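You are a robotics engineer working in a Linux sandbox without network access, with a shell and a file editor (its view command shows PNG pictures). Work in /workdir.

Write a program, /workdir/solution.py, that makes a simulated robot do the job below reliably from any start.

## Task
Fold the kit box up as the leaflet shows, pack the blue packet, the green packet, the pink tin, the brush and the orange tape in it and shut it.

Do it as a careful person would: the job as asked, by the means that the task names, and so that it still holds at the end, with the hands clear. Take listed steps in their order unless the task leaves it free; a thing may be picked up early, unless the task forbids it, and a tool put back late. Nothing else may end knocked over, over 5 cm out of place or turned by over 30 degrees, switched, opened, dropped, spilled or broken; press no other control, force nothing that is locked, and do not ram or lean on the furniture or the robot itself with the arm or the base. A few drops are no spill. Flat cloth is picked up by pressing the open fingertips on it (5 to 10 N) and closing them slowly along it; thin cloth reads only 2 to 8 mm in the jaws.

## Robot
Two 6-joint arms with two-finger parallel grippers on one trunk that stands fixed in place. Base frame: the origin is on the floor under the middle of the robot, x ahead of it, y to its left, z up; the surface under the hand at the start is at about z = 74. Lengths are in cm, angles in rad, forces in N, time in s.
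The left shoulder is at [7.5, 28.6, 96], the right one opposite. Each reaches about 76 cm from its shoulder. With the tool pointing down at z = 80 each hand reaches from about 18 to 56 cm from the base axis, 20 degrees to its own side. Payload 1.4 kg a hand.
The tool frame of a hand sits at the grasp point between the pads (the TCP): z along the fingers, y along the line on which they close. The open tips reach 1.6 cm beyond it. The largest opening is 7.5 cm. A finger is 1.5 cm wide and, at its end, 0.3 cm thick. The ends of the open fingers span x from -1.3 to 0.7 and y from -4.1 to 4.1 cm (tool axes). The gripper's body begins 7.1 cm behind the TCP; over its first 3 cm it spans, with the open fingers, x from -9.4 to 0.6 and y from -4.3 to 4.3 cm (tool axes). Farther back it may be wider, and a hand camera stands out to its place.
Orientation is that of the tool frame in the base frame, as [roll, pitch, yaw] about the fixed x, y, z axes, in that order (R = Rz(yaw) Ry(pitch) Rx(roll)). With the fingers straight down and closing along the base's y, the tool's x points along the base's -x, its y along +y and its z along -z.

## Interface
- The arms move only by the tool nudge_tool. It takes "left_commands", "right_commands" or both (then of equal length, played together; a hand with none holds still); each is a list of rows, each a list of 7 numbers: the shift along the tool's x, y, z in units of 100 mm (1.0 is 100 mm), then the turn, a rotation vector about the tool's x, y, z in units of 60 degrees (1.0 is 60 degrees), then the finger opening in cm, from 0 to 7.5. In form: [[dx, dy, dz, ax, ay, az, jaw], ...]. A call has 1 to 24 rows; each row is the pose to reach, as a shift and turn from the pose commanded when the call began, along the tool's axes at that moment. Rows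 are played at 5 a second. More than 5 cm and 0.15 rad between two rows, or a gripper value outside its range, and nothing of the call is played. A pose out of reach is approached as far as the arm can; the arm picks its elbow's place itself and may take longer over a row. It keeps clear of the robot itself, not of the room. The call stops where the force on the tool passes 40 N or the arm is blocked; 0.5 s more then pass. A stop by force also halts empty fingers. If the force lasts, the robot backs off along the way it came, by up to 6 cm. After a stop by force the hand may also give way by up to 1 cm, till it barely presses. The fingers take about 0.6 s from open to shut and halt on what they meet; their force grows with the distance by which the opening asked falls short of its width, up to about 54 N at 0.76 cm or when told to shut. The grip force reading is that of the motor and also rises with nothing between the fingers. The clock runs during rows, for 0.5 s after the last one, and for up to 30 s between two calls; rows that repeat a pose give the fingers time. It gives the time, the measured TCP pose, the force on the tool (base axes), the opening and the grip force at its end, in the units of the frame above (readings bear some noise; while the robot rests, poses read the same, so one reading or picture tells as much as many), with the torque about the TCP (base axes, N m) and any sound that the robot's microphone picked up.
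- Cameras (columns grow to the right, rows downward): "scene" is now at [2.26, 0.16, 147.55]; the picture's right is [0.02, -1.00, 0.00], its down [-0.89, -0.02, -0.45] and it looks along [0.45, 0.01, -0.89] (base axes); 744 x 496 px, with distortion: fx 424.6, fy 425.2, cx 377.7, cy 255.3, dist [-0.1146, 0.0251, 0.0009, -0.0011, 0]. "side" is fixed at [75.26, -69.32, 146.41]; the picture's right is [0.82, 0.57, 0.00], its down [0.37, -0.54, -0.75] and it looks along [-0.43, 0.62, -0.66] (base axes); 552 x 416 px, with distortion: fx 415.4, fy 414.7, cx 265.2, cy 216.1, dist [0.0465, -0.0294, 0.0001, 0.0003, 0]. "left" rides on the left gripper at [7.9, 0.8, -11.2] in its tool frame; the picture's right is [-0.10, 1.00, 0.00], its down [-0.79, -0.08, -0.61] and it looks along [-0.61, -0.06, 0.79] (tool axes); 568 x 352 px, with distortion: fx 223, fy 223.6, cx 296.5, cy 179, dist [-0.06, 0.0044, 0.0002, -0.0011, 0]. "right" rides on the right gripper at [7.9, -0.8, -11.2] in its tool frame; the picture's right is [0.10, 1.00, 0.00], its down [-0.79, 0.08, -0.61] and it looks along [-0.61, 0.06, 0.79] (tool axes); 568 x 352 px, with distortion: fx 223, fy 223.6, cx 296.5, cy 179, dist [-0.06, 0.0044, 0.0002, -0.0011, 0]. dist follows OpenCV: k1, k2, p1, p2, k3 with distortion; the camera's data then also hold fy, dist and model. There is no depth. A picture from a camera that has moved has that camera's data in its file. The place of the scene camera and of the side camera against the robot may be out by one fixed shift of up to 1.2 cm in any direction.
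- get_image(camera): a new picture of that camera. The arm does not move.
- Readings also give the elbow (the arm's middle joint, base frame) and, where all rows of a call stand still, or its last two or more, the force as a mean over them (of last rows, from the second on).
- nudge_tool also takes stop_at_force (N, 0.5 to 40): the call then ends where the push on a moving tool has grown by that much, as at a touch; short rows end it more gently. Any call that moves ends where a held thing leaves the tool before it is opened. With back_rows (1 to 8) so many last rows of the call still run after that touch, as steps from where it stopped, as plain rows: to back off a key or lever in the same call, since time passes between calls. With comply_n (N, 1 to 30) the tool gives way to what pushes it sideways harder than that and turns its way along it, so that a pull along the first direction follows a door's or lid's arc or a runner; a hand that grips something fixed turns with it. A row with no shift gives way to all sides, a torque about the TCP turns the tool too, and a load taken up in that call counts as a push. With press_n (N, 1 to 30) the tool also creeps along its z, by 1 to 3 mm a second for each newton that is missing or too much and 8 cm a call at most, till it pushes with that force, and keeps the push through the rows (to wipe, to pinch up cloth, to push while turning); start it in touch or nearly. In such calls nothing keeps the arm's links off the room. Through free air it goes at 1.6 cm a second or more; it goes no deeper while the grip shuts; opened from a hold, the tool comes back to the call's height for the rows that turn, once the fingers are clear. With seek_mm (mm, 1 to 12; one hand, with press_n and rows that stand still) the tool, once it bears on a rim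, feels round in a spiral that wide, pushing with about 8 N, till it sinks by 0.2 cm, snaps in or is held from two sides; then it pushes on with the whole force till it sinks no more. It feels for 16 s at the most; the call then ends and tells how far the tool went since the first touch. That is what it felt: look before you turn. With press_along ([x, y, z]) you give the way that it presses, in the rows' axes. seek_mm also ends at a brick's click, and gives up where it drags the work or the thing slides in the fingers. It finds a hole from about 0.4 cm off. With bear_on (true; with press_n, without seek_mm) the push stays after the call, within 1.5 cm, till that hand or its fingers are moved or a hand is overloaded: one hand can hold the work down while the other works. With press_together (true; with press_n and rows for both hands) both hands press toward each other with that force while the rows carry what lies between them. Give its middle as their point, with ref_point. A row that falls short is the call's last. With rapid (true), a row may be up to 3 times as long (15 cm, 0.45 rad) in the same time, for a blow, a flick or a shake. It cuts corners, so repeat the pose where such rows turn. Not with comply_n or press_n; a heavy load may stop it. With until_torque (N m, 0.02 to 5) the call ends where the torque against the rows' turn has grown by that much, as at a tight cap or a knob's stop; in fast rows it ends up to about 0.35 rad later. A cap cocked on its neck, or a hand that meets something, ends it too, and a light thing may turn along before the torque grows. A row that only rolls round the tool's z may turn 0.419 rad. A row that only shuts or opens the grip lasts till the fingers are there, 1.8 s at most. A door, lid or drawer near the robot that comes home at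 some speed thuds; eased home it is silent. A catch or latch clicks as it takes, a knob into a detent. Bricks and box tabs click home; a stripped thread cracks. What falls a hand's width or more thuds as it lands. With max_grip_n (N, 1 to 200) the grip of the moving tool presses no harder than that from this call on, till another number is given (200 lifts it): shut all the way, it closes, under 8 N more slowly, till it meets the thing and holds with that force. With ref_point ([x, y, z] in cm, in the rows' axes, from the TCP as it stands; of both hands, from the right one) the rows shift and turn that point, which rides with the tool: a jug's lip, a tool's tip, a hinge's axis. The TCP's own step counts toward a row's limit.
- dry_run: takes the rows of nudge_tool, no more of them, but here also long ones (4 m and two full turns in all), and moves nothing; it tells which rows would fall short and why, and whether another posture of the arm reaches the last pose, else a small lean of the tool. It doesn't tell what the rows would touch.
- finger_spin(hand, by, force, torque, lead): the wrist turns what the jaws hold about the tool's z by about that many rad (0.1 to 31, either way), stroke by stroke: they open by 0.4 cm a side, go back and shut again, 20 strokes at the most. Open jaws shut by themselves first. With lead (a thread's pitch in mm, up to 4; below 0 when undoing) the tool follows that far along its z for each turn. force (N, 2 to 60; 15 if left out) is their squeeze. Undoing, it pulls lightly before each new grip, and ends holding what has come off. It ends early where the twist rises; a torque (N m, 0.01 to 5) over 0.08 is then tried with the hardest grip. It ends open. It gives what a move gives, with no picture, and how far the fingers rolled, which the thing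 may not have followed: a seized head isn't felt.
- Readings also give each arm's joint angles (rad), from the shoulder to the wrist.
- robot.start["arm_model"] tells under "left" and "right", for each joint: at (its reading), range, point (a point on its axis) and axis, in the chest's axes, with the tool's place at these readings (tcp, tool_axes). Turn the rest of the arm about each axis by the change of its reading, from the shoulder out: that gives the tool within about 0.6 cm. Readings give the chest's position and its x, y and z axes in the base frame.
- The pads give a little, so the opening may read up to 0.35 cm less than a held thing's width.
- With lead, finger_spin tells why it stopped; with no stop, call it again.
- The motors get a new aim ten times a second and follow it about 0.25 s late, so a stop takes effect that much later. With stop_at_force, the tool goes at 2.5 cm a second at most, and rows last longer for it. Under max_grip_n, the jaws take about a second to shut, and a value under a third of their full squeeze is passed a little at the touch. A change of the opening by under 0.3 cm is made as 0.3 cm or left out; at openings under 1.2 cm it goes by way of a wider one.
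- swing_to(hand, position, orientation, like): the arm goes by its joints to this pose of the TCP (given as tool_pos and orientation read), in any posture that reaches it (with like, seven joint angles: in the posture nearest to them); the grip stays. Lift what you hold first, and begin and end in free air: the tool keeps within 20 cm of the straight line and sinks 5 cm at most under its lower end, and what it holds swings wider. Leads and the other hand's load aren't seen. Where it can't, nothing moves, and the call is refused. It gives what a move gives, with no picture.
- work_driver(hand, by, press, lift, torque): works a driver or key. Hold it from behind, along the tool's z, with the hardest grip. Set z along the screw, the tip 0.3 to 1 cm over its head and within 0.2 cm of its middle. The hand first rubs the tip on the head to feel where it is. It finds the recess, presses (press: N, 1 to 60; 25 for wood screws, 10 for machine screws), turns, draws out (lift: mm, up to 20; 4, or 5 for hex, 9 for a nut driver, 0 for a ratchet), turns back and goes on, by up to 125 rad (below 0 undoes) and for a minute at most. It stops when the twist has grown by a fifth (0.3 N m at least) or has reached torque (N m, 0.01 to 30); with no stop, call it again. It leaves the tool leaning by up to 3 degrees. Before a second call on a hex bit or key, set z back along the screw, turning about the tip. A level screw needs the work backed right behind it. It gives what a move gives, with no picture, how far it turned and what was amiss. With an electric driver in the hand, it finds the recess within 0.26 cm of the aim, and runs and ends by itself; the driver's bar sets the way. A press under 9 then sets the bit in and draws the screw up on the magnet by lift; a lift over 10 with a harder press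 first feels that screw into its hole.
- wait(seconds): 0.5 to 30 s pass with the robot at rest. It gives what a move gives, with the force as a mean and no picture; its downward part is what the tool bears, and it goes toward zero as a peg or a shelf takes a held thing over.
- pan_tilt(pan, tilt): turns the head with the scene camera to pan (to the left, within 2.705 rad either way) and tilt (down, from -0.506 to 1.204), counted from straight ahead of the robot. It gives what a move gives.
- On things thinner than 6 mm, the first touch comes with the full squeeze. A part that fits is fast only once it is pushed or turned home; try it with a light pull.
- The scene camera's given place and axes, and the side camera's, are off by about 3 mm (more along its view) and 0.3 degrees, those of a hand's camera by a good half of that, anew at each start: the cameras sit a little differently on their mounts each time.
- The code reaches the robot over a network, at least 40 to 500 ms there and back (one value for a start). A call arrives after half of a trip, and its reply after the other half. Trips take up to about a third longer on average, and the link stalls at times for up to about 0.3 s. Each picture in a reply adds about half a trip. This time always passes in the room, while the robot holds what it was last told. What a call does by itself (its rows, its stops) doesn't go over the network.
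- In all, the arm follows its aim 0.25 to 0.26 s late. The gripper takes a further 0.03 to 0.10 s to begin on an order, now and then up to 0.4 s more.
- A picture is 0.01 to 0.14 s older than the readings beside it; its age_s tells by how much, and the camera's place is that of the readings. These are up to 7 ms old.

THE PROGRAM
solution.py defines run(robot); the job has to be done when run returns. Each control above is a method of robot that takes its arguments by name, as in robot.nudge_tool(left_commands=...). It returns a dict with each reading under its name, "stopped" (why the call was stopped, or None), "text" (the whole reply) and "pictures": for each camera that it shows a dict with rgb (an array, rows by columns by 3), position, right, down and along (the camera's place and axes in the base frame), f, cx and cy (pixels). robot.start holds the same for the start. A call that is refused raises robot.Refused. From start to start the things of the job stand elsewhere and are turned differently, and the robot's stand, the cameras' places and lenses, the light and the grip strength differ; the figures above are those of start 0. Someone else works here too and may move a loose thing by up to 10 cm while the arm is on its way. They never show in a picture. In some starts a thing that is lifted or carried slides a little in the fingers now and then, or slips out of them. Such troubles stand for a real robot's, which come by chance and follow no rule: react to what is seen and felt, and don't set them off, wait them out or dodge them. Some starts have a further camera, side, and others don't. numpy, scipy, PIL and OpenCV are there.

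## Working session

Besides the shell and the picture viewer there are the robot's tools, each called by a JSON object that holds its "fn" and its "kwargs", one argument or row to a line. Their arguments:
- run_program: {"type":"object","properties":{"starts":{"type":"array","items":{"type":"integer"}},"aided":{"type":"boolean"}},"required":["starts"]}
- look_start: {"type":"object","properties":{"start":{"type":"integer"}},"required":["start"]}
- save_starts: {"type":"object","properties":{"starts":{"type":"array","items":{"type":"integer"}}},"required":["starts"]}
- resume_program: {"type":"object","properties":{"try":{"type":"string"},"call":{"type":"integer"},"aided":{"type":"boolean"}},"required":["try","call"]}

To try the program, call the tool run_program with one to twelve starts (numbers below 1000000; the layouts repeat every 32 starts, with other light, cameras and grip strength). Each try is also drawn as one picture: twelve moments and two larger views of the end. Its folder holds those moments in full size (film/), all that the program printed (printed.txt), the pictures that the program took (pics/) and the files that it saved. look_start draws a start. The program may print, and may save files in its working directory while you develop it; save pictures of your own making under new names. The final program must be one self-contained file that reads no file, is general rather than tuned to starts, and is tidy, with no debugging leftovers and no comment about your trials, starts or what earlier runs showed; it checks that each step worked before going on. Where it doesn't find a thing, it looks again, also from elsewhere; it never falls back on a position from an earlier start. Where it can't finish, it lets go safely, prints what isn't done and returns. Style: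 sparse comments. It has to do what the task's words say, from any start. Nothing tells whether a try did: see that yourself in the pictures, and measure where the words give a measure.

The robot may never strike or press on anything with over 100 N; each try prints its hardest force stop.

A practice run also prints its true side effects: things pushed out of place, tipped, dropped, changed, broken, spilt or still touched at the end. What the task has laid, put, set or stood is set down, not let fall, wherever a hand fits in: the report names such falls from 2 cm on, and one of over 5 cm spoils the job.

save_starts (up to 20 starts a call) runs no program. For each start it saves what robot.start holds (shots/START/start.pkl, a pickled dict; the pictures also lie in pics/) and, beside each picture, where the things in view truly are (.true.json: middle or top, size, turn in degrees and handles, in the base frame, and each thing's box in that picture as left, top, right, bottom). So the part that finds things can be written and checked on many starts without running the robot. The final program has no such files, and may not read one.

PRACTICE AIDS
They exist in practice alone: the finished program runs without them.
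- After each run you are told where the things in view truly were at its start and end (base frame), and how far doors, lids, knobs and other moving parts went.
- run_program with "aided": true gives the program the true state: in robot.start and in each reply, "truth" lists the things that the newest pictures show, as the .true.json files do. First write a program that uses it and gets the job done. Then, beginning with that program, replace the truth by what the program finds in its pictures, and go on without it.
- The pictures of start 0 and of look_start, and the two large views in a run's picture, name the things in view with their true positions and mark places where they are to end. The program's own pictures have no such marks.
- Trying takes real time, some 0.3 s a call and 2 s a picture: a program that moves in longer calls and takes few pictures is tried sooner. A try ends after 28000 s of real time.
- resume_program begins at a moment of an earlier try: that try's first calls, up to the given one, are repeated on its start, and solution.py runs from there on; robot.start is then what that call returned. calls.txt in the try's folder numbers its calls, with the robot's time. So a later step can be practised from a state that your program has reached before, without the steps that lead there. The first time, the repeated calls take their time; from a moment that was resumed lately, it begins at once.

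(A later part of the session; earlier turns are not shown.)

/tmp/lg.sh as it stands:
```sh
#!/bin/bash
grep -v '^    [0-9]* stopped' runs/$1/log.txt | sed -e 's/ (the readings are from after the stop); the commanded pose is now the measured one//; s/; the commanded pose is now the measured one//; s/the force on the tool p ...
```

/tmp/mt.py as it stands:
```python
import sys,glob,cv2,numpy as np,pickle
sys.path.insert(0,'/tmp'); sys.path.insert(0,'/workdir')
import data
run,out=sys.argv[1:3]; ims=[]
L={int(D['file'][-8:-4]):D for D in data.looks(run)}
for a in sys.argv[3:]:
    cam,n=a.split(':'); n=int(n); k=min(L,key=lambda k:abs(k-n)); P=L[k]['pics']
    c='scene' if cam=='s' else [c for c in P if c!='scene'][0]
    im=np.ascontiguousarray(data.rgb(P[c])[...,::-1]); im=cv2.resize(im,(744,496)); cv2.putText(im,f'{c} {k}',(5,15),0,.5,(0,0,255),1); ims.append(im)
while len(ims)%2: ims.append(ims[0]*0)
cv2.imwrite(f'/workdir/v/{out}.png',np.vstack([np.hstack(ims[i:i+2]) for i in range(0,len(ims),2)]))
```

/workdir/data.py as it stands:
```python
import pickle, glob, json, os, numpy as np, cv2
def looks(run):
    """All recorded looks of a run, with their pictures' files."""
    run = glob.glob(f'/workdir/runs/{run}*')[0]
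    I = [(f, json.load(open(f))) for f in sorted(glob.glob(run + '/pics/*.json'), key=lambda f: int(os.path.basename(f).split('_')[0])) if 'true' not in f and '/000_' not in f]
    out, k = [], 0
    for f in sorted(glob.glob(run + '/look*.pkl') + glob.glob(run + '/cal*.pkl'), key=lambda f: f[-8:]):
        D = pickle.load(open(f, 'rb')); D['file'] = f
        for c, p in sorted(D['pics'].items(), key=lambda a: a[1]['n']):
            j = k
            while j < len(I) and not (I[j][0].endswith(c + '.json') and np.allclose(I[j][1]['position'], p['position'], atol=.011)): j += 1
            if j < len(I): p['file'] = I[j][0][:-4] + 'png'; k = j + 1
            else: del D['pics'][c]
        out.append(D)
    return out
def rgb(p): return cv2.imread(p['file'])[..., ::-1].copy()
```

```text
truly, parts that move: kit box back wall turns from 90 (shut) to 0 (open) degrees: -0 at the start, -2.1 to 90.5 on the way, 87.7 at the end; kit box lid turns from 90 (shut) to 0 (open) degrees: 0 at the start, -1.9 to 94.5 on the way, 94 at the end; kit box left back ear turns from 90 (shut) to 0 (open) degrees: 0 at the start, -15.7 to 167.6 on the way, 89.5 at the end; kit box left lid wing turns from 90 (shut) to 0 (open) degrees: 0 at the start, 0 to 172 on the way, 89.7 at the end; kit box right lid wing turns from 90 (shut) to 0 (open) degrees: 0 at the start, 0 to 172 on the way, 92.6 at the end; kit box right back ear turns from 90 (shut) to 0 (open) degrees: 0 at the start, -37.9 to 164.1 on the way, 89.7 at the end; kit box left front ear turns from 90 (shut) to 0 (open) degrees: -0 at the start, -15.7 to 168.5 on the way, 89.6 at the end; kit box lid flap turns from 90 (shut) to 0 (open) degrees: 0 at the start, 0 to 122.9 on the way, 84.9 at the end
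packing the blue packet: missed the blue packet
The box is folded, packed and shut.

start 149: the program ran to its end; ended at 1598 s after 786 calls; force stops 1, the hardest at 40 N; side effects: none; picture: runs/139_start149/film.png
truly, at the start (base frame, cm): kit box middle [39.3, 18.6, 74.1], turned 6.0 degrees; blue packet middle [32.4, -18.5, 74.9], turned 136.0 degrees; kit box inside top [39.2, 18.8, 74.3], turned 6.0 degrees; green packet middle [59.5, -16.2, 74.9], turned -135.0 degrees; pink tin middle [64.9, -0.4, 74.8], turned 26.0 degrees; brush middle [25.1, 59.6, 74.9], turned -101.0 degrees; orange tape middle [35.6, 64.0, 74.9], turned -97.0 degrees; kit box lid flap middle [35.7, 52.1, 74.1], turned to 0.0 degrees (shut 90.0, open 0.0); kit box left lid wing middle [25.2, 40.5, 74.1], turned to 0.0 degrees (shut 90.0, open 0.0); kit box lid middle [36.9, 41.4, 74.1], turned to 0.0 degrees (shut 90.0, open 0.0); clamp bar middle [50.0, -54.0, 74.5], turned 0.0 degrees; kit box left back ear middle [25.4, 28.9, 74.1], turned to 0.0 degrees (shut 90.0, open 0.0); kit box right lid wing middle [48.5, 43.0, 74.1], turned to 0.0 degrees (shut 90.0, open 0.0); kit box back wall middle [38.0, 30.3, 74.1], turned to -0.0 degrees (shut 90.0, open 0.0); purple swatch middle [41.0, -71.0, 74.4], turned -90.0 degrees; orange swatch middle [59.9, -62.0, 74.4], turned -90.0 degrees
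truly, at the end (base frame, cm): kit box middle [37.2, -4.2, 74.1], turned -11.0 degrees; blue packet middle [32.2, 0.4, 75.2], turned -101.0 degrees; kit box inside top [37.3, -4.0, 74.3], turned -11.0 degrees; green packet middle [42.5, -0.8, 75.2], turned -101.0 degrees; pink tin middle [39.6, -7.4, 75.1], turned 116.0 degrees; brush middle [38.0, -0.4, 75.2], turned 79.0 degrees; orange tape middle [32.8, -6.6, 75.2], turned 171.0 degrees; kit box wall top middle [35.5, -12.9, 79.3], turned to 86.4 degrees (shut 90.0, open 0.0); kit box left front ear middle [28.4, -11.5, 76.7], turned to 89.6 degrees (shut 90.0, open 0.0); kit box front wall middle [35.5, -13.2, 76.7], turned to 89.5 degrees (shut 90.0, open 0.0); kit box inner wall middle [35.6, -12.6, 76.8], turned to 94.1 degrees (shut 90.0, open 0.0); clamp bar middle [50.0, -54.0, 74.5], turned 0.0 degrees; kit box lid flap middle [35.7, -12.1, 76.5], turned to 83.9 degrees (shut 90.0, open 0.0); kit box right front ear middle [42.6, -14.3, 76.7], turned to 89.6 degrees (shut 90.0, open 0.0); kit box left back ear middle [31.8, 5.9, 76.7], turned to 89.5 degrees (shut 90.0, open 0.0); purple swatch middle [41.0, -71.0, 74.4], turned -90.0 degrees
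truly, parts that move: kit box lid flap turns from 90 (shut) to 0 (open) degrees: 0 at the start, 0 to 117.8 on the way, 83.9 at the end; kit box left lid wing turns from 90 (shut) to 0 (open) degrees: 0 at the start, 0 to 172 on the way, 90.6 at the end; kit box lid turns from 90 (shut) to 0 (open) degrees: 0 at the start, -0.2 to 94.4 on the way, 94.4 at the end; kit box left back ear turns from 90 (shut) to 0 (open) degrees: 0 at the start, -24 to 168.6 on the way, 89.5 at the end; kit box right lid wing turns from 90 (shut) to 0 (open) degrees: 0 at the start, 0 to 172 on the way, 93.2 at the end; kit box back wall turns from 90 (shut) to 0 (open) degrees: -0 at the start, -2.9 to 90.5 on the way, 88.6 at the end; kit box left side turns from 90 (shut) to 0 (open) degrees: 0 at the start, 0 to 147.9 on the way, 89.6 at the end; kit box right back ear turns from 90 (shut) to 0 (open) degrees: 0 at the start, -36.3 to 159.9 on the way, 90.6 at the end
folding the side-: the left arm stopped in row 1 (left hand): the force on the tool passed its limit at 40 N (the readings are from after the stop); the commanded pose is now the measured one
folding the side-: the left arm fell short
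The box is folded, packed and shut.

start 152: the program ran to its end; ended at 1652 s after 774 calls; force stops 2, the hardest at 40 N; side effects: none; picture: runs/139_start152/film.png
truly, at the start (base frame, cm): kit box middle [34.5, -12.3, 74.1], turned 24.0 degrees; blue packet middle [35.1, -49.8, 74.9], turned 178.0 degrees; kit box inside top [34.4, -12.1, 74.3], turned 24.0 degrees; green packet middle [50.8, -38.7, 74.9], turned 68.0 degrees; pink tin middle [43.2, -40.0, 74.8], turned -71.0 degrees; brush middle [45.1, 23.2, 74.9], turned -89.0 degrees; orange tape middle [25.0, 33.9, 74.9], turned 19.0 degrees; kit box lid flap middle [20.6, 18.4, 74.1], turned to 0.0 degrees (shut 90.0, open 0.0); kit box right lid wing middle [35.6, 13.7, 74.1], turned to 0.0 degrees (shut 90.0, open 0.0); kit box left front ear middle [27.8, -28.2, 74.1], turned to -0.0 degrees (shut 90.0, open 0.0); kit box lid middle [25.1, 8.6, 74.1], turned to -0.0 degrees (shut 90.0, open 0.0); kit box inner wall middle [41.7, -28.2, 74.1], turned to -0.0 degrees (shut 90.0, open 0.0); kit box wall top middle [40.5, -25.6, 74.1], turned to -0.0 degrees (shut 90.0, open 0.0); kit box right back ear middle [41.3, 3.6, 74.1], turned to 0.0 degrees (shut 90.0, open 0.0); kit box left side middle [22.9, -17.5, 74.1], turned to 0.0 degrees (shut 90.0, open 0.0); kit box front wall middle [39.3, -23.0, 74.1], turned to -0.0 degrees (shut 90.0, open 0.0)
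truly, at the end (base frame, cm): kit box middle [43.7, -10.2, 74.1], turned 3.0 degrees; blue packet middle [37.8, -6.2, 75.2], turned -86.0 degrees; kit box inside top [43.7, -10.0, 74.3], turned 3.0 degrees; green packet middle [48.3, -6.8, 75.2], turned -87.0 degrees; pink tin middle [47.1, -13.0, 75.1], turned 15.0 degrees; brush middle [43.2, -6.2, 75.2], turned -89.0 degrees; orange tape middle [39.6, -13.7, 75.2], turned -127.0 degrees; kit box left front ear middle [36.9, -19.3, 76.7], turned to 89.6 degrees (shut 90.0, open 0.0); kit box wall top middle [44.1, -19.0, 79.3], turned to 89.1 degrees (shut 90.0, open 0.0); kit box front wall middle [44.2, -19.3, 76.7], turned to 89.5 degrees (shut 90.0, open 0.0); kit box inner wall middle [44.1, -18.7, 76.8], turned to 91.4 degrees (shut 90.0, open 0.0); kit box lid flap middle [44.1, -18.2, 76.5], turned to 83.9 degrees (shut 90.0, open 0.0); kit box left side middle [33.6, -10.6, 76.7], turned to 89.6 degrees (shut 90.0, open 0.0); kit box left lid wing middle [34.0, -10.2, 76.9], turned to 89.3 degrees (shut 90.0, open 0.0); kit box right front ear middle [51.4, -18.7, 76.7], turned to 89.6 degrees (shut 90.0, open 0.0); kit box lid middle [43.7, -9.5, 78.9], turned to 94.4 degrees (shut 90.0, open 0.0)
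truly, parts that move: kit box lid flap turns from 90 (shut) to 0 (open) degrees: 0 at the start, 0 to 119.3 on the way, 83.9 at the end; kit box right lid wing turns from 90 (shut) to 0 (open) degrees: 0 at the start, 0 to 172 on the way, 92.5 at the end; kit box left front ear turns from 90 (shut) to 0 (open) degrees: -0 at the start, -41.2 to 168.6 on the way, 89.6 at the end; kit box lid turns from 90 (shut) to 0 (open) degrees: -0 at the start, -0.4 to 94.5 on the way, 94.4 at the end; kit box inner wall turns from 90 (shut) to 0 (open) degrees: -0 at the start, -0 to 123.4 on the way, 91.4 at the end; kit box wall top turns from 90 (shut) to 0 (open) degrees: -0 at the start, -1.7 to 89.1 on the way, 89.1 at the end; kit box right back ear turns from 90 (shut) to 0 (open) degrees: 0 at the start, -44.5 to 168.3 on the way, 89.7 at the end; kit box left side turns from 90 (shut) to 0 (open) degrees: 0 at the start, 0 to 151.3 on the way, 89.6 at the end
folding the side-: the right arm stopped in row 1 (right hand): the force on the tool passed its limit at 40 N (the readings are from after the stop); the commanded pose is now the measured one
folding the side-: the right arm fell short
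folding the side-: the right arm stopped in row 3 (right hand): the force on the tool passed its limit at 40 N (the readings are from after the stop); the commanded pose is now the measured one
rolling the front wall over: the left arm fell short
rolling the front wall over: the left arm fell short
folding the wing-: the panel is not between the fingers
The box is folded, packed and shut.

start 159: the program ran to its end; ended at 1433 s after 706 calls; force stops 0; side effects: none; picture: runs/139_start159/film.png
truly, at the start (base frame, cm): kit box middle [49.0, 2.1, 74.1], turned 0.0 degrees; blue packet middle [43.8, -23.7, 74.9], turned 153.0 degrees; kit box inside top [49.0, 2.3, 74.3], turned 0.0 degrees; green packet middle [54.8, -31.7, 74.9], turned -60.0 degrees; pink tin middle [36.9, -39.1, 74.8], turned -40.0 degrees; brush middle [50.9, 47.5, 74.9], turned 139.0 degrees; orange tape middle [29.5, 37.0, 74.9], turned -74.0 degrees; kit box left back ear middle [36.4, 13.9, 74.1], turned to 0.0 degrees (shut 90.0, open 0.0); kit box left lid wing middle [37.5, 25.5, 74.1], turned to 0.0 degrees (shut 90.0, open 0.0); kit box left front ear middle [36.2, -9.5, 74.1], turned to -0.0 degrees (shut 90.0, open 0.0); kit box inner wall middle [48.9, -15.3, 74.1], turned to -0.0 degrees (shut 90.0, open 0.0); kit box back wall middle [49.1, 13.8, 74.1], turned to -0.0 degrees (shut 90.0, open 0.0); kit box wall top middle [48.9, -12.5, 74.1], turned to -0.0 degrees (shut 90.0, open 0.0); kit box lid middle [49.2, 25.0, 74.1], turned to 0.0 degrees (shut 90.0, open 0.0); kit box left side middle [36.3, 2.2, 74.1], turned to 0.0 degrees (shut 90.0, open 0.0); kit box front wall middle [49.0, -9.6, 74.1], turned to -0.0 degrees (shut 90.0, open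 0.0)
truly, at the end (base frame, cm): kit box middle [39.7, -6.8, 74.1], turned -3.0 degrees; blue packet middle [34.1, -3.0, 75.2], turned -93.0 degrees; kit box inside top [39.7, -6.7, 74.3], turned -3.0 degrees; green packet middle [44.3, -3.1, 75.2], turned 88.0 degrees; pink tin middle [42.4, -10.1, 75.1], turned 61.0 degrees; orange tape middle [34.8, -10.9, 75.2], turned -170.0 degrees; kit box left front ear middle [32.1, -15.3, 76.7], turned to 89.6 degrees (shut 90.0, open 0.0); kit box wall top middle [39.3, -15.7, 79.3], turned to 88.9 degrees (shut 90.0, open 0.0); kit box front wall middle [39.3, -16.0, 76.7], turned to 89.5 degrees (shut 90.0, open 0.0); kit box inner wall middle [39.3, -15.3, 76.8], turned to 91.6 degrees (shut 90.0, open 0.0); kit box lid flap middle [39.3, -14.9, 76.6], turned to 84.0 degrees (shut 90.0, open 0.0); kit box right front ear middle [46.5, -16.0, 76.7], turned to 89.6 degrees (shut 90.0, open 0.0); kit box left side middle [29.5, -6.4, 76.7], turned to 89.6 degrees (shut 90.0, open 0.0); kit box left lid wing middle [30.0, -5.9, 76.9], turned to 89.3 degrees (shut 90.0, open 0.0); kit box lid middle [39.7, -6.1, 79.0], turned to 94.3 degrees (shut 90.0, open 0.0)
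truly, parts that move: kit box left back ear turns from 90 (shut) to 0 (open) degrees: 0 at the start, -47 to 167.2 on the way, 89.8 at the end; kit box left lid wing turns from 90 (shut) to 0 (open) degrees: 0 at the start, 0 to 172 on the way, 89.3 at the end; kit box left front ear turns from 90 (shut) to 0 (open) degrees: -0 at the start, -47.1 to 164.7 on the way, 89.6 at the end; kit box inner wall turns from 90 (shut) to 0 (open) degrees: -0 at the start, -0.1 to 125.3 on the way, 91.6 at the end; kit box back wall turns from 90 (shut) to 0 (open) degrees: -0 at the start, -1.9 to 90.5 on the way, 87.7 at the end; kit box wall top turns from 90 (shut) to 0 (open) degrees: -0 at the start, -1.7 to 88.9 on the way, 88.9 at the end; kit box lid turns from 90 (shut) to 0 (open) degrees: 0 at the start, -2.6 to 94.5 on the way, 94.3 at the end; kit box left side turns from 90 (shut) to 0 (open) degrees: 0 at the start, 0 to 153.2 on the way, 89.6 at the end
folding the back ear+: no postures for both hands
The box is folded, packed and shut.
```

```bash
cd /workdir; ls runs/139_start137/ runs/139_start137/film; ls runs/139_start137/pics | grep png | sed 's/.png//' | sort -n | tr '\n' ' ' | cut -c1-3000 | tail -c 1500; head -c 600 runs/139_start137/calls.txt
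```

```text
runs/139_start137/:
calls.txt
film
film.png
pics
printed.txt
solution.py

runs/139_start137/film:
00_0s.png
01_2375s.png
02_2512s.png
03_2607s.png
04_2653s.png
05_2704s.png
06_2749s.png
07_2777s.png
08_2793s.png
09_2816s.png
10_2844s.png
11_2858s.png
6_scene 457_left 468_scene 469_left 471_scene 472_left 481_scene 482_left 484_scene 485_left 497_scene 498_left 501_scene 502_right 505_scene 506_left 510_scene 511_left 515_scene 516_right 519_scene 520_left 524_scene 525_left 529_scene 530_right 535_scene 536_right 540_scene 541_right 543_scene 544_right 550_scene 551_right 555_scene 556_right 558_scene 559_right 569_scene 570_scene 572_scene 573_right 576_scene 577_left 579_scene 580_left 583_scene 584_right 587_scene 588_left 591_scene 592_right 595_scene 596_left 599_scene 600_right 603_scene 604_left 607_scene 608_right 613_scene 614_scene 616_scene 617_right 620_scene 621_left 623_scene 624_left 627_scene 628_right 631_scene 632_left 635_scene 636_right 639_scene 640_left 643_scene 644_right 647_scene 648_left 651_scene 652_right 657_scene 658_scene 660_scene 661_right 664_scene 665_left 667_scene 668_left 671_scene 672_right 675_scene 676_left 679_scene 680_right 683_scene 684_left 687_scene 688_right 691_scene 692_left 695_scene 696_right 698_scene 699_scene 701_scene 702_right 705_scene 706_left 708_scene 709_left 712_scene 713_right 716_scene 717_left 720_scene 721_right 724_scene 725_left 728_scene 729_right 732_scene 733_left 736_scene 737_right 742_scene 743_scene 745_scene 746_right 749_scene 750_left 752_scene 753_left 756_scene 757_right 760_scene 761_left 764_scene 765_right 768_scene 769_left 772_scene 773_right 776_scene 777_left 780_scene 781_right 783_scene 784_scene 786_scene 787_right 790_scene 791_le
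1 2.1 s nudge_tool
2 5.2 s nudge_tool
3 6.5 s pan_tilt
4 6.7 s get_image
5 7.4 s get_image
6 9.9 s nudge_tool
7 10.1 s get_image
8 10.4 s get_image
9 13.4 s nudge_tool
10 13.5 s get_image
11 13.8 s get_image
12 19.8 s nudge_tool
13 21.4 s nudge_tool
14 21.5 s get_image
15 21.8 s get_image
16 25.1 s nudge_tool
17 25.3 s get_image
18 25.6 s get_image
19 28.5 s nudge_tool
20 28.7 s get_image
21 29.0 s get_image
22 31.7 s nudge_tool
23 31.9 s get_image
24 32.2 s get_image
25 37.1 s nudge_tool
26 41.0 s nudge_tool
27 41.1 s get_image
28 41.4 s get_image
29 44.8 s nudge_tool
30 45.0 s get_image
31 4
```

View /workdir/runs/139_start137/film.png

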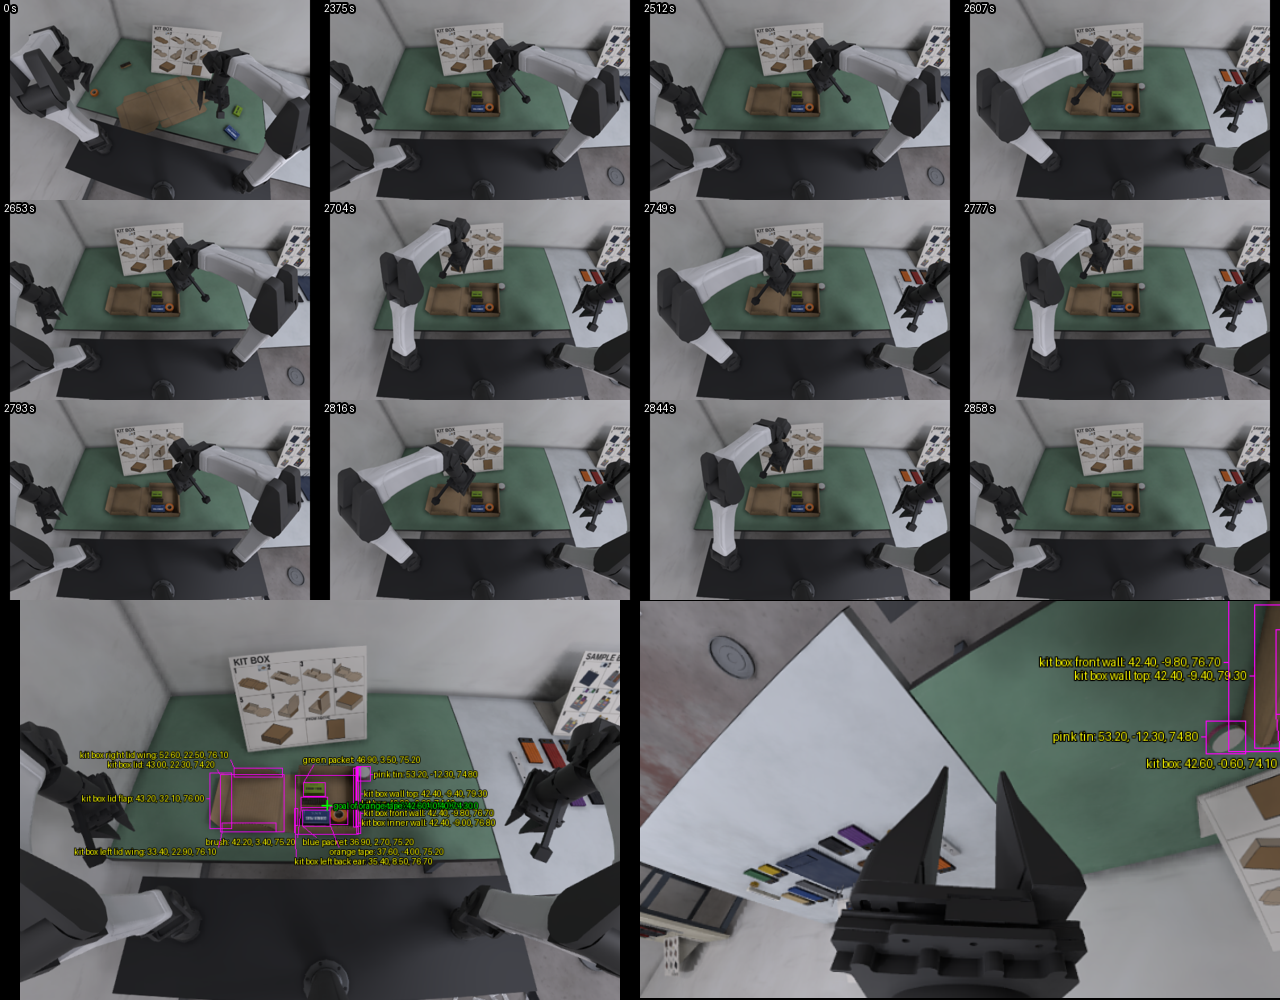

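```bash
cd /workdir; sed -n 556,572p runs/139_start137/calls.txt; python3 - <<'E'
import cv2,numpy as np
P='/workdir/runs/139_start137/pics/'
ims=[cv2.resize(cv2.imread(P+n+'.png'),(744,496)) for n in ('558_scene','559_right','569_scene','573_right')]
cv2.imwrite('/workdir/v/a.png',np.vstack([np.hstack(ims[:2]),np.hstack(ims[2:])]))
E
grep -l "left the tool" runs/1[0-3]*/log.txt | wc -l; grep -h -E "packing.*(left the tool|lost)" runs/1[0-3]*/log.txt runs/139*/printed.txt | cut -c1-120; grep -c "carry" runs/13[3-7]*/log.txt | awk -F: '{s+=$2} END {print s}'
```

```text
556 1151.9 s get_image
557 1152.2 s get_image
558 1155.6 s nudge_tool
559 1155.7 s get_image
560 1156.0 s get_image
561 1158.5 s nudge_tool
562 1160.6 s nudge_tool
563 1160.7 s get_image
564 1161.0 s get_image
565 1163.4 s nudge_tool
566 1166.7 s nudge_tool
567 1166.8 s get_image
568 1167.1 s get_image
569 1170.8 s nudge_tool
570 1174.1 s nudge_tool
571 1174.2 s get_image
572 1174.5 s get_image
30
packing the orange tape: the left arm stopped in row 8 (left hand): the held thing left the tool; the commanded pose is 
packing the blue packet: the right arm stopped in row 7 (right hand): the held thing left the tool; the commanded pose i
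packing the blue packet: the right arm stopped in row 21 (right hand): the held thing left the tool; the commanded pose 
packing the brush: the left arm stopped in row 5 (left hand): the held thing left the tool; the commanded pose is now th
packing the green packet: the right arm stopped in row 7 (right hand): the held thing left the tool; the commanded pose 
packing the pink tin: the right arm stopped in row 8 (right hand): the held thing left the tool; the commanded pose is n
packing the green packet: the right arm stopped in row 6 (right hand): the held thing left the tool; the commanded pose 
packing the pink tin: the right arm stopped in row 8 (right hand): the held thing left the tool; the commanded pose is n
166
```

View /workdir/v/a.png

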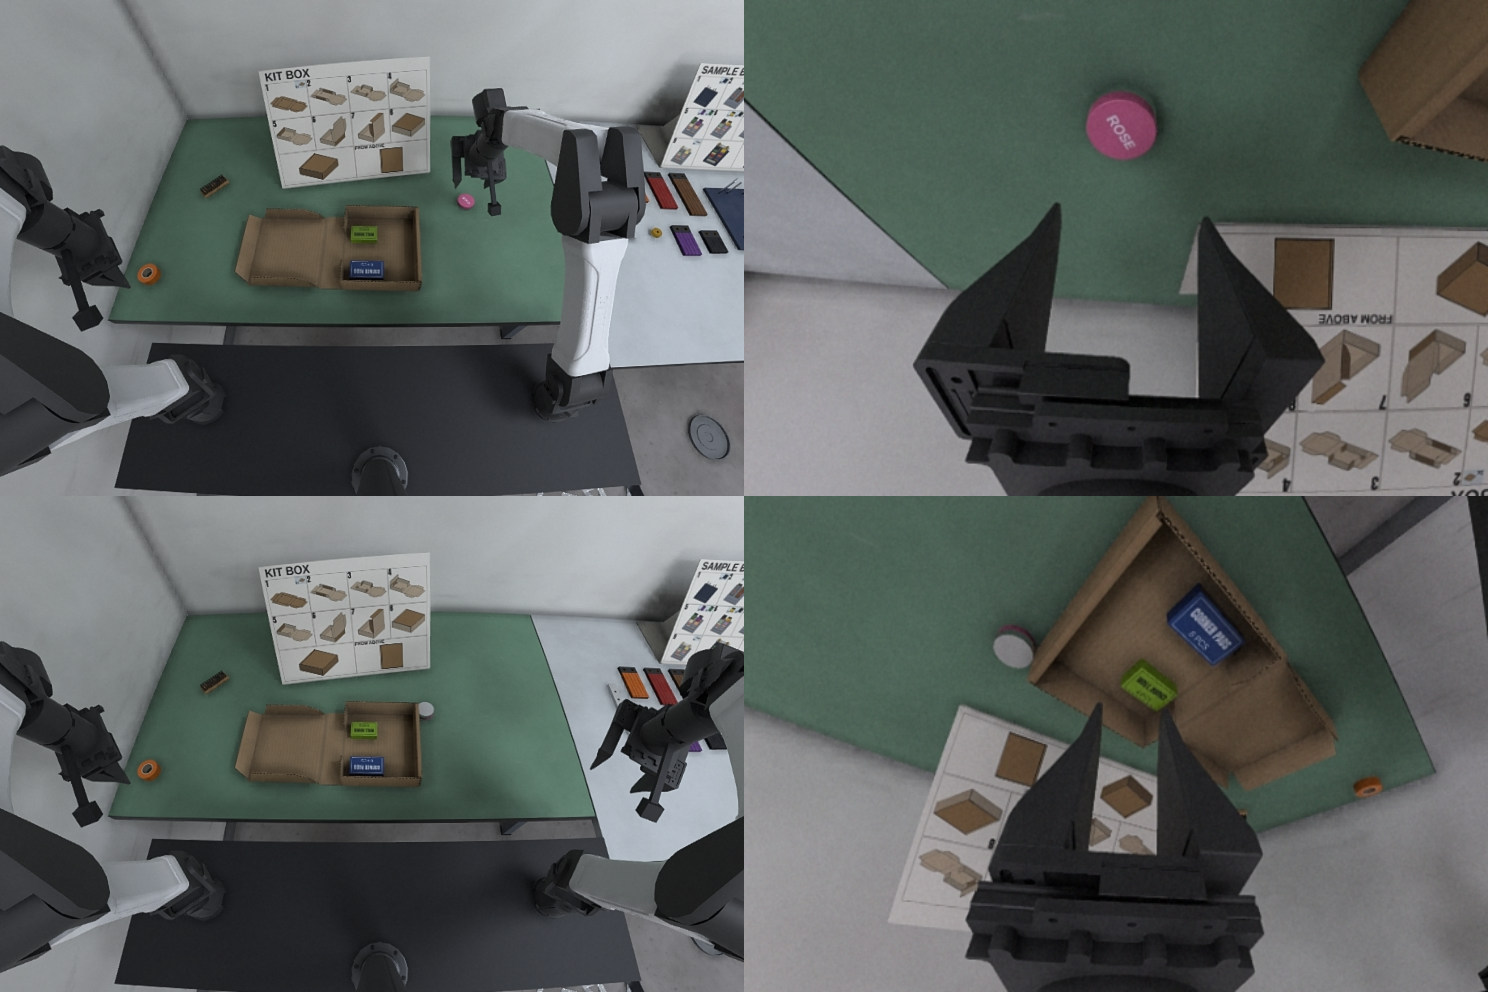

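```bash
cd /workdir; grep -E -n "packing.*(left the tool|lost)" runs/1[0-3]*/log.txt | cut -c1-110; sed -n 1,95p src/d_view.py; cat runs/139_start137/pics/569_scene.json | head -c 900
```

```text
runs/134_start115/log.txt:90:packing the orange tape: the left arm stopped in row 8 (left hand): the held thin
runs/134_start86/log.txt:62:packing the blue packet: the right arm stopped in row 7 (right hand): the held thi
runs/134_start86/log.txt:65:packing the blue packet: the right arm stopped in row 21 (right hand): the held th
runs/134_start91/log.txt:68:packing the brush: the left arm stopped in row 5 (left hand): the held thing left 
runs/137_start112/log.txt:64:packing the green packet: the right arm stopped in row 7 (right hand): the held t
runs/137_start112/log.txt:69:packing the pink tin: the right arm stopped in row 8 (right hand): the held thing
runs/137_start127/log.txt:71:packing the green packet: the right arm stopped in row 6 (right hand): the held t

# ---------------------------------------------------------------- pictures

CAMERAS = ('scene', 'left', 'right')
TONES = np.array([(0, 0), (.17, -.27), (-.24, -.15)])    # grey, card, table, as log(red / green), log(blue / green)
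SHROUD = np.vstack([BALLS + vec(0, 0, 0, .9, 0)] + [[0, .3 * s, 0, 2.1, .5 * s] for s in (1, -1)] + [[-4.4, 0, -8.6, 4.2, 0]])


def smooth(image, width):
    return cv2.GaussianBlur(np.asarray(image, np.float32), (0, 0), width)


def pick(image, pixels):
    """The picture's values at an array of pixels; nil outside it."""
    flat = np.zeros((-(-pixels[..., 0].size // 2048) * 2048 or 2048, 2), np.float32)
    flat[:pixels[..., 0].size] = pixels.reshape(-1, 2)
    values = cv2.remap(image, flat.reshape(-1, 2048, 2), None, cv2.INTER_LINEAR).reshape(len(flat), -1)
    return values[:pixels[..., 0].size].reshape(pixels.shape[:-1] + image.shape[2:])


def search(score, crowd, jitter, random, rounds=7):
    """The parameters with the highest score, bred from a first crowd of guesses."""
    for k in range(rounds):
        scores = score(crowd)
        elite = crowd[np.argsort(-scores)[:12]]
        crowd = np.vstack([elite[:3], np.repeat(elite, 10, 0) + jitter * .65 ** k * random.normal(size=(10 * len(elite), len(elite[0])))])
    return elite[0], scores.max()


class View:
    """A picture as maps of brightness and of likeness to card and table, and where its camera was."""

    def __init__(self, camera, picture, arms, tally, error):
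        self.camera, self.arm, self.dist = camera, arms.get(camera), np.array(picture['dist'], float)
        self.K = np.array([[picture['f'], 0, picture['cx']], [0, picture['fy'], picture['cy']], [0, 0, 1]])
        R = Rotation.from_matrix(np.c_[picture['right'], picture['down'], picture['along']]).as_matrix()
        p, Q = self.arm.fk(self.arm.q)[:2] if self.arm else (np.zeros(3), np.eye(3))
        self.mount = Q.T @ R, Q.T @ (picture['position'] - p)
        self.q = self.arm and self.arm.true_q() - self.arm.offset
        self.place(error)

        logs = np.log(smooth(picture['rgb'], .7) + 4)
        tone, light = logs[..., ::2] - logs[..., 1:2], logs.mean(2)
        tally += np.histogram2d(*tone[::3, ::3][light[::3, ::3] > 3].T, 160, [(-.8, .8)] * 2)[0]
        density, shifts = np.log(smooth(tally / tally.sum(), 2) + 2e-5), np.array(grid(*[np.arange(-.25, .25, .005)] * 2)).T
        cast = shifts[pick(density, (shifts[:, None] + TONES)[..., ::-1] * 100 + 79.5).sum(1).argmax()]
        self.tone = (tone - cast).astype(np.float32)
        card, table = np.moveaxis(self.tone @ np.linalg.inv(TONES[1:]), -1, 0)
        grey = smooth(card + table, 1) < .5
        odd = smooth(np.maximum.reduce([-card, -table, card + table - 1.2]), 1) > .7
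        self.robot = cv2.dilate((self.shrouded(arms.values(), light.shape) & grey).astype(np.uint8), np.ones((3, 3))) > 0
        clear = cv2.erode((~self.robot & ~odd).astype(np.uint8), np.ones((3, 3)), borderValue=0)
        self.maps = np.dstack([card.clip(0, 1), table.clip(0, 1), light, clear]).astype(np.float32)

    def place(self, error):
        """Set the camera's pose, given the errors of the arm's six joints and of the mount."""
        p, R, P, A = self.arm.fk(self.q + error[:6]) if self.arm else (np.zeros(3), np.eye(3), 0, np.zeros((6, 3)))
        self.R, self.C = R @ rotv(error[9:]) @ self.mount[0], p + R @ (self.mount[1] + error[6:9])
        self.twists = np.c_[np.r_[cross(A, self.C - P).T, A.T], np.kron(np.eye(2), R)]

    def pixels(self, points):
        x, y, z = np.moveaxis((points - self.C) @ self.R, -1, 0)
        x, y, (k1, k2, p1, p2, k3) = x / z.clip(.5), y / z.clip(.5), self.dist
        r = np.minimum(x * x + y * y, 3.5)
        g = 1 + r * (k1 + r * (k2 + r * k3)) + 9 * (z < 1)
        bent = np.stack([x * g + 2 * p1 * x * y + p2 * (r + 2 * x * x), y * g + p1 * (r + 2 * y * y) + 2 * p2 * x * y], -1)
        return bent * self.K[[0, 1], [0, 1]] + self.K[:2, 2]

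    def shrouded(self, arms, shape):
        """The pixels that may show the robot."""
        balls = [np.linspace((11, -35, 87, 6.5), (11, 35, 87, 6.5), 19)]
        for arm in arms:
            tip, R = arm.pose()
            balls.append(np.c_[on_hand(SHROUD, tip, R, arm.width), SHROUD[:, 3]])
            joints = np.vstack([tip + R @ vec(-4.4, 0, -18), posture(arm.side, tip, R)[2], vec(6, 30 * arm.side, 96)])
            if arm is not self.arm:
                balls.append(np.pad(np.linspace(joints[:-1], joints[1:], 5).reshape(-1, 3), ((0, 0), (0, 1)), constant_values=7.))
        balls = np.vstack(balls)
        middle, radius = (balls[:, :3] - self.C) @ self.R, balls[:, 3]
        spare = np.sqrt(np.maximum(dot(middle, middle) - radius ** 2, 0))
        row, column = grid(range(2, shape[0], 4), range(2, shape[1], 4))
        rays = unit(np.c_[cv2.undistortPoints(np.c_[column, row][:, None], self.K, self.dist)[:, 0], np.ones(len(row))])
        hit = ((rays @ middle.T > spare) & (spare > 2)).any(1).reshape(len(range(2, shape[0], 4)), -1)
        return cv2.resize(hit.astype(np.uint8), shape[::-1]) > 0

    def likeness(self, points, kind):
        """From -1 to 1, how much these points look like card (0) or table (1); nil where they are hidden."""
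        values = pick(self.maps, self.pixels(points))
        return (2 * values[..., kind] - 1) * values[..., 3]


def outline_samples():
    """Points on the panels' edges: panel, place, outward direction, whether it is a crease."""
    rows = []
    for i, (name, panel) in enumerate(PANELS.items()):
{"position": [2.48, -0.01, 147.74], "right": [-0.0012, -1.0, 0.0], "down": [-0.8776, 0.0011, -0.4794], "along": [0.4794, -0.0006, -0.8776], "f": 336.5, "cx": 377.7, "cy": 255.3, "fy": 337.0, "dist": [-0.1146, 0.0251, 0.0009, -0.0011, 0], "model": "radial", "age_s": 0.095}
```

```bash
cd /workdir; /tmp/lg.sh 134_start91 150 | sed -n 62,76p; /tmp/lg.sh 137_start112 150 | sed -n 62,74p;  /tmp/lg.sh 134_start115 150 | sed -n 88,96p; /tmp/lg.sh 134_start86 150 | sed -n 60,72p
```

```text
631 1479s packed None blue packet [-5.8 3.8] | [46 -6 8.] [0.2 0.4 -0.1] 
642 1512s carry r m1.8 green packet -12 0.33 3.93 3.93 [4.6 4 0.3] | [46 -6 8.] [0.3 0.5 0.1] 
646 1517s packed None green packet [4.6 3.5] | [46 -6 8.] [0.3 0.4 0.2] 
656 1544s carry r m6.0 pink tin 24 2.83 4.49 4.49 [3.1 -2.7 0.8] | [46 -6 8.] [0.2 0.3 0.1] 
660 1549s packed None pink tin [3 -2.8] | [46 -6 8.] [0.3 0.3 0.1] 
 668 heard: thud / stopped in row 5 (left hand): the held thing left the tool
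packing the brush: the left arm stopped in row 5 (left hand): the held thing left the tool
675 1585s review None | [46 -6 8.] 
685 1612s carry l m5.9 brush 34 -0.1 2.9 2.9 [-0.2 3.8 1.1] | [47 -6 8.] [0.4 0.2 0.1] 
689 1616s packed None brush [0.3 3.9] | [47 -6 8.] [0.3 0.2 0.1] 
699 1642s carry l m5.1 orange tape 34 0.76 4.92 4.88 [-4.3 -4.1 1.3] | [46 -6 8.] sh0.67 
703 1647s packed None orange tape [-5 -3.4] | [47 -7 8.] [0.4 -0.2 0.2] 
packing the blue packet: missed the blue packet
714 1682s review None | [46 -6 8.] [0.3 0.3 0.1] s- 90/92
checkpoint pack call 715
632 1475s slide r m5.3 [49.1 -5.2 0.2] [45.1 -5.4 -0 ] | [45 -5 -2.] [0.5 -0.5 -0.3] 
packing the green packet: the right arm stopped in row 7 (right hand): the held thing left the tool
646 1506s review None | [45 -6 -2.] [0.6 -0.8 -0 ] 
657 1535s carry r m1.1 green packet 12 0.9 4.08 3.92 [4.7 4.4 0.7] | [45 -5 -2.] [0.7 -0.7 -0.1] 
661 1539s packed None green packet [4.6 4.6] | [45 -5 -2.] [0.7 -0.7 -0.1] 
packing the pink tin: the right arm stopped in row 8 (right hand): the held thing left the tool
674 1568s review None | [45 -6 -2.] [0.6 -0.8 -0.1] 
685 1596s carry r m4.0 pink tin 12 3.35 4.52 4.52 [3.1 -3.2 0.4] | [45 -5 -2.] [0.7 -0.7 -0.1] 
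689 1601s packed None pink tin [3 -3.7] | [45 -6 -2.] [0.7 -0.7 -0.9] 
701 1638s carry l m2.1 brush 24 -0.17 2.96 2.92 [-0.2 3.7 1.1] | [45 -6 -2.] [0.7 -0.8 -1.3] 
705 1642s packed None brush [-0.5 3.3] | [45 -6 -2.] [0.7 -0.8 -1.2] 
718 1681s carry l m4.5 orange tape 24 2.09 4.84 4.8 [-4.4 -3.4 1 ] | [45 -6 -3.] [0.7 -0.9 -1.5] 
722 1686s packed None orange tape [-4.1 -3.2] | [45 -6 -2.] [0.7 -0.9 -1 ] 
packing the orange tape: the left arm stopped in row 8 (left hand): the held thing left the tool
795 1687s review None | [37 -4 -12.] 
806 1712s carry l m5.8 orange tape 12 2.1 4.88 4.88 [-4.3 -3 0.4] | [37 -4 -12.] 
810 1717s packed None orange tape [-5 -5.5] | [37 -4 -12.] 
822 1745s carry r m0.6 orange tape -12 0.53 4.88 4.85 [-3.9 -3.7 1.6] | [37 -4 -12.] 
826 1750s packed None orange tape [-3.3 -2.2] | [37 -4 -12.] 
checkpoint pack call 827
842 1785s lifted l m0.1 | [36 -4 -11.] bac 14~15
855 1814s over l m1.4 | [37 -5 -11.] sh0.78 top 90/84 bac 84/90 lid 61/55 fla 54/56
checkpoint wings call 587
packing the blue packet: the right arm stopped in row 7 (right hand): the held thing left the tool
601 1173s review None | [41 -11 -1.] [0.6 -0.3 -0.3] be+ 88~83
 608 heard: thud / stopped in row 21 (right hand): the held thing left the tool
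packing the blue packet: the right arm stopped in row 21 (right hand): the held thing left the tool
615 1201s review None | [41 -11 -1.] [0.6 -0.3 -0.4] 
627 1229s carry r m6.2 blue packet 12 1.12 4.48 4.48 [-5.7 3.7 0.3] | [41 -11 -1.] [0.5 -0.4 -0.4] 
631 1232s packed None blue packet [-5.5 3.6] | [41 -11 -2.] [0.4 -0.4 -0.5] 
641 1255s carry r m2.8 green packet 24 0.9 3.94 3.94 [4.5 4 0.3] | [41 -11 -1.] [0.4 -0.3 -0.4] 
645 1259s packed None green packet [4.6 3.2] | [41 -10 -1.] [0.5 -0.3 -0.4] 
656 1283s carry r m6.4 pink tin 12 2.67 4.51 4.51 [3 -2.9 0.1] | [41 -10 -1.] [0.5 -0.2 -0.4] 
660 1287s packed None pink tin [3.1 -3.1] | [41 -10 -1.] [0.5 -0.3 -0.4] 
671 1312s carry l m2.5 brush 12 0.25 2.94 2.94 [-0.3 4 1 ] | [41 -11 -2.] [0.7 -0.4 -0.5] 
```

```bash
cd /workdir; ls runs/134_start91/look06[6-8]*; python3 /tmp/mt.py 134_start91 a h:664 h:679 s:675 h:684
```

```text
runs/134_start91/look0660.pkl
runs/134_start91/look0664.pkl
runs/134_start91/look0675.pkl
runs/134_start91/look0678.pkl
runs/134_start91/look0684.pkl
runs/134_start91/look0689.pkl
```

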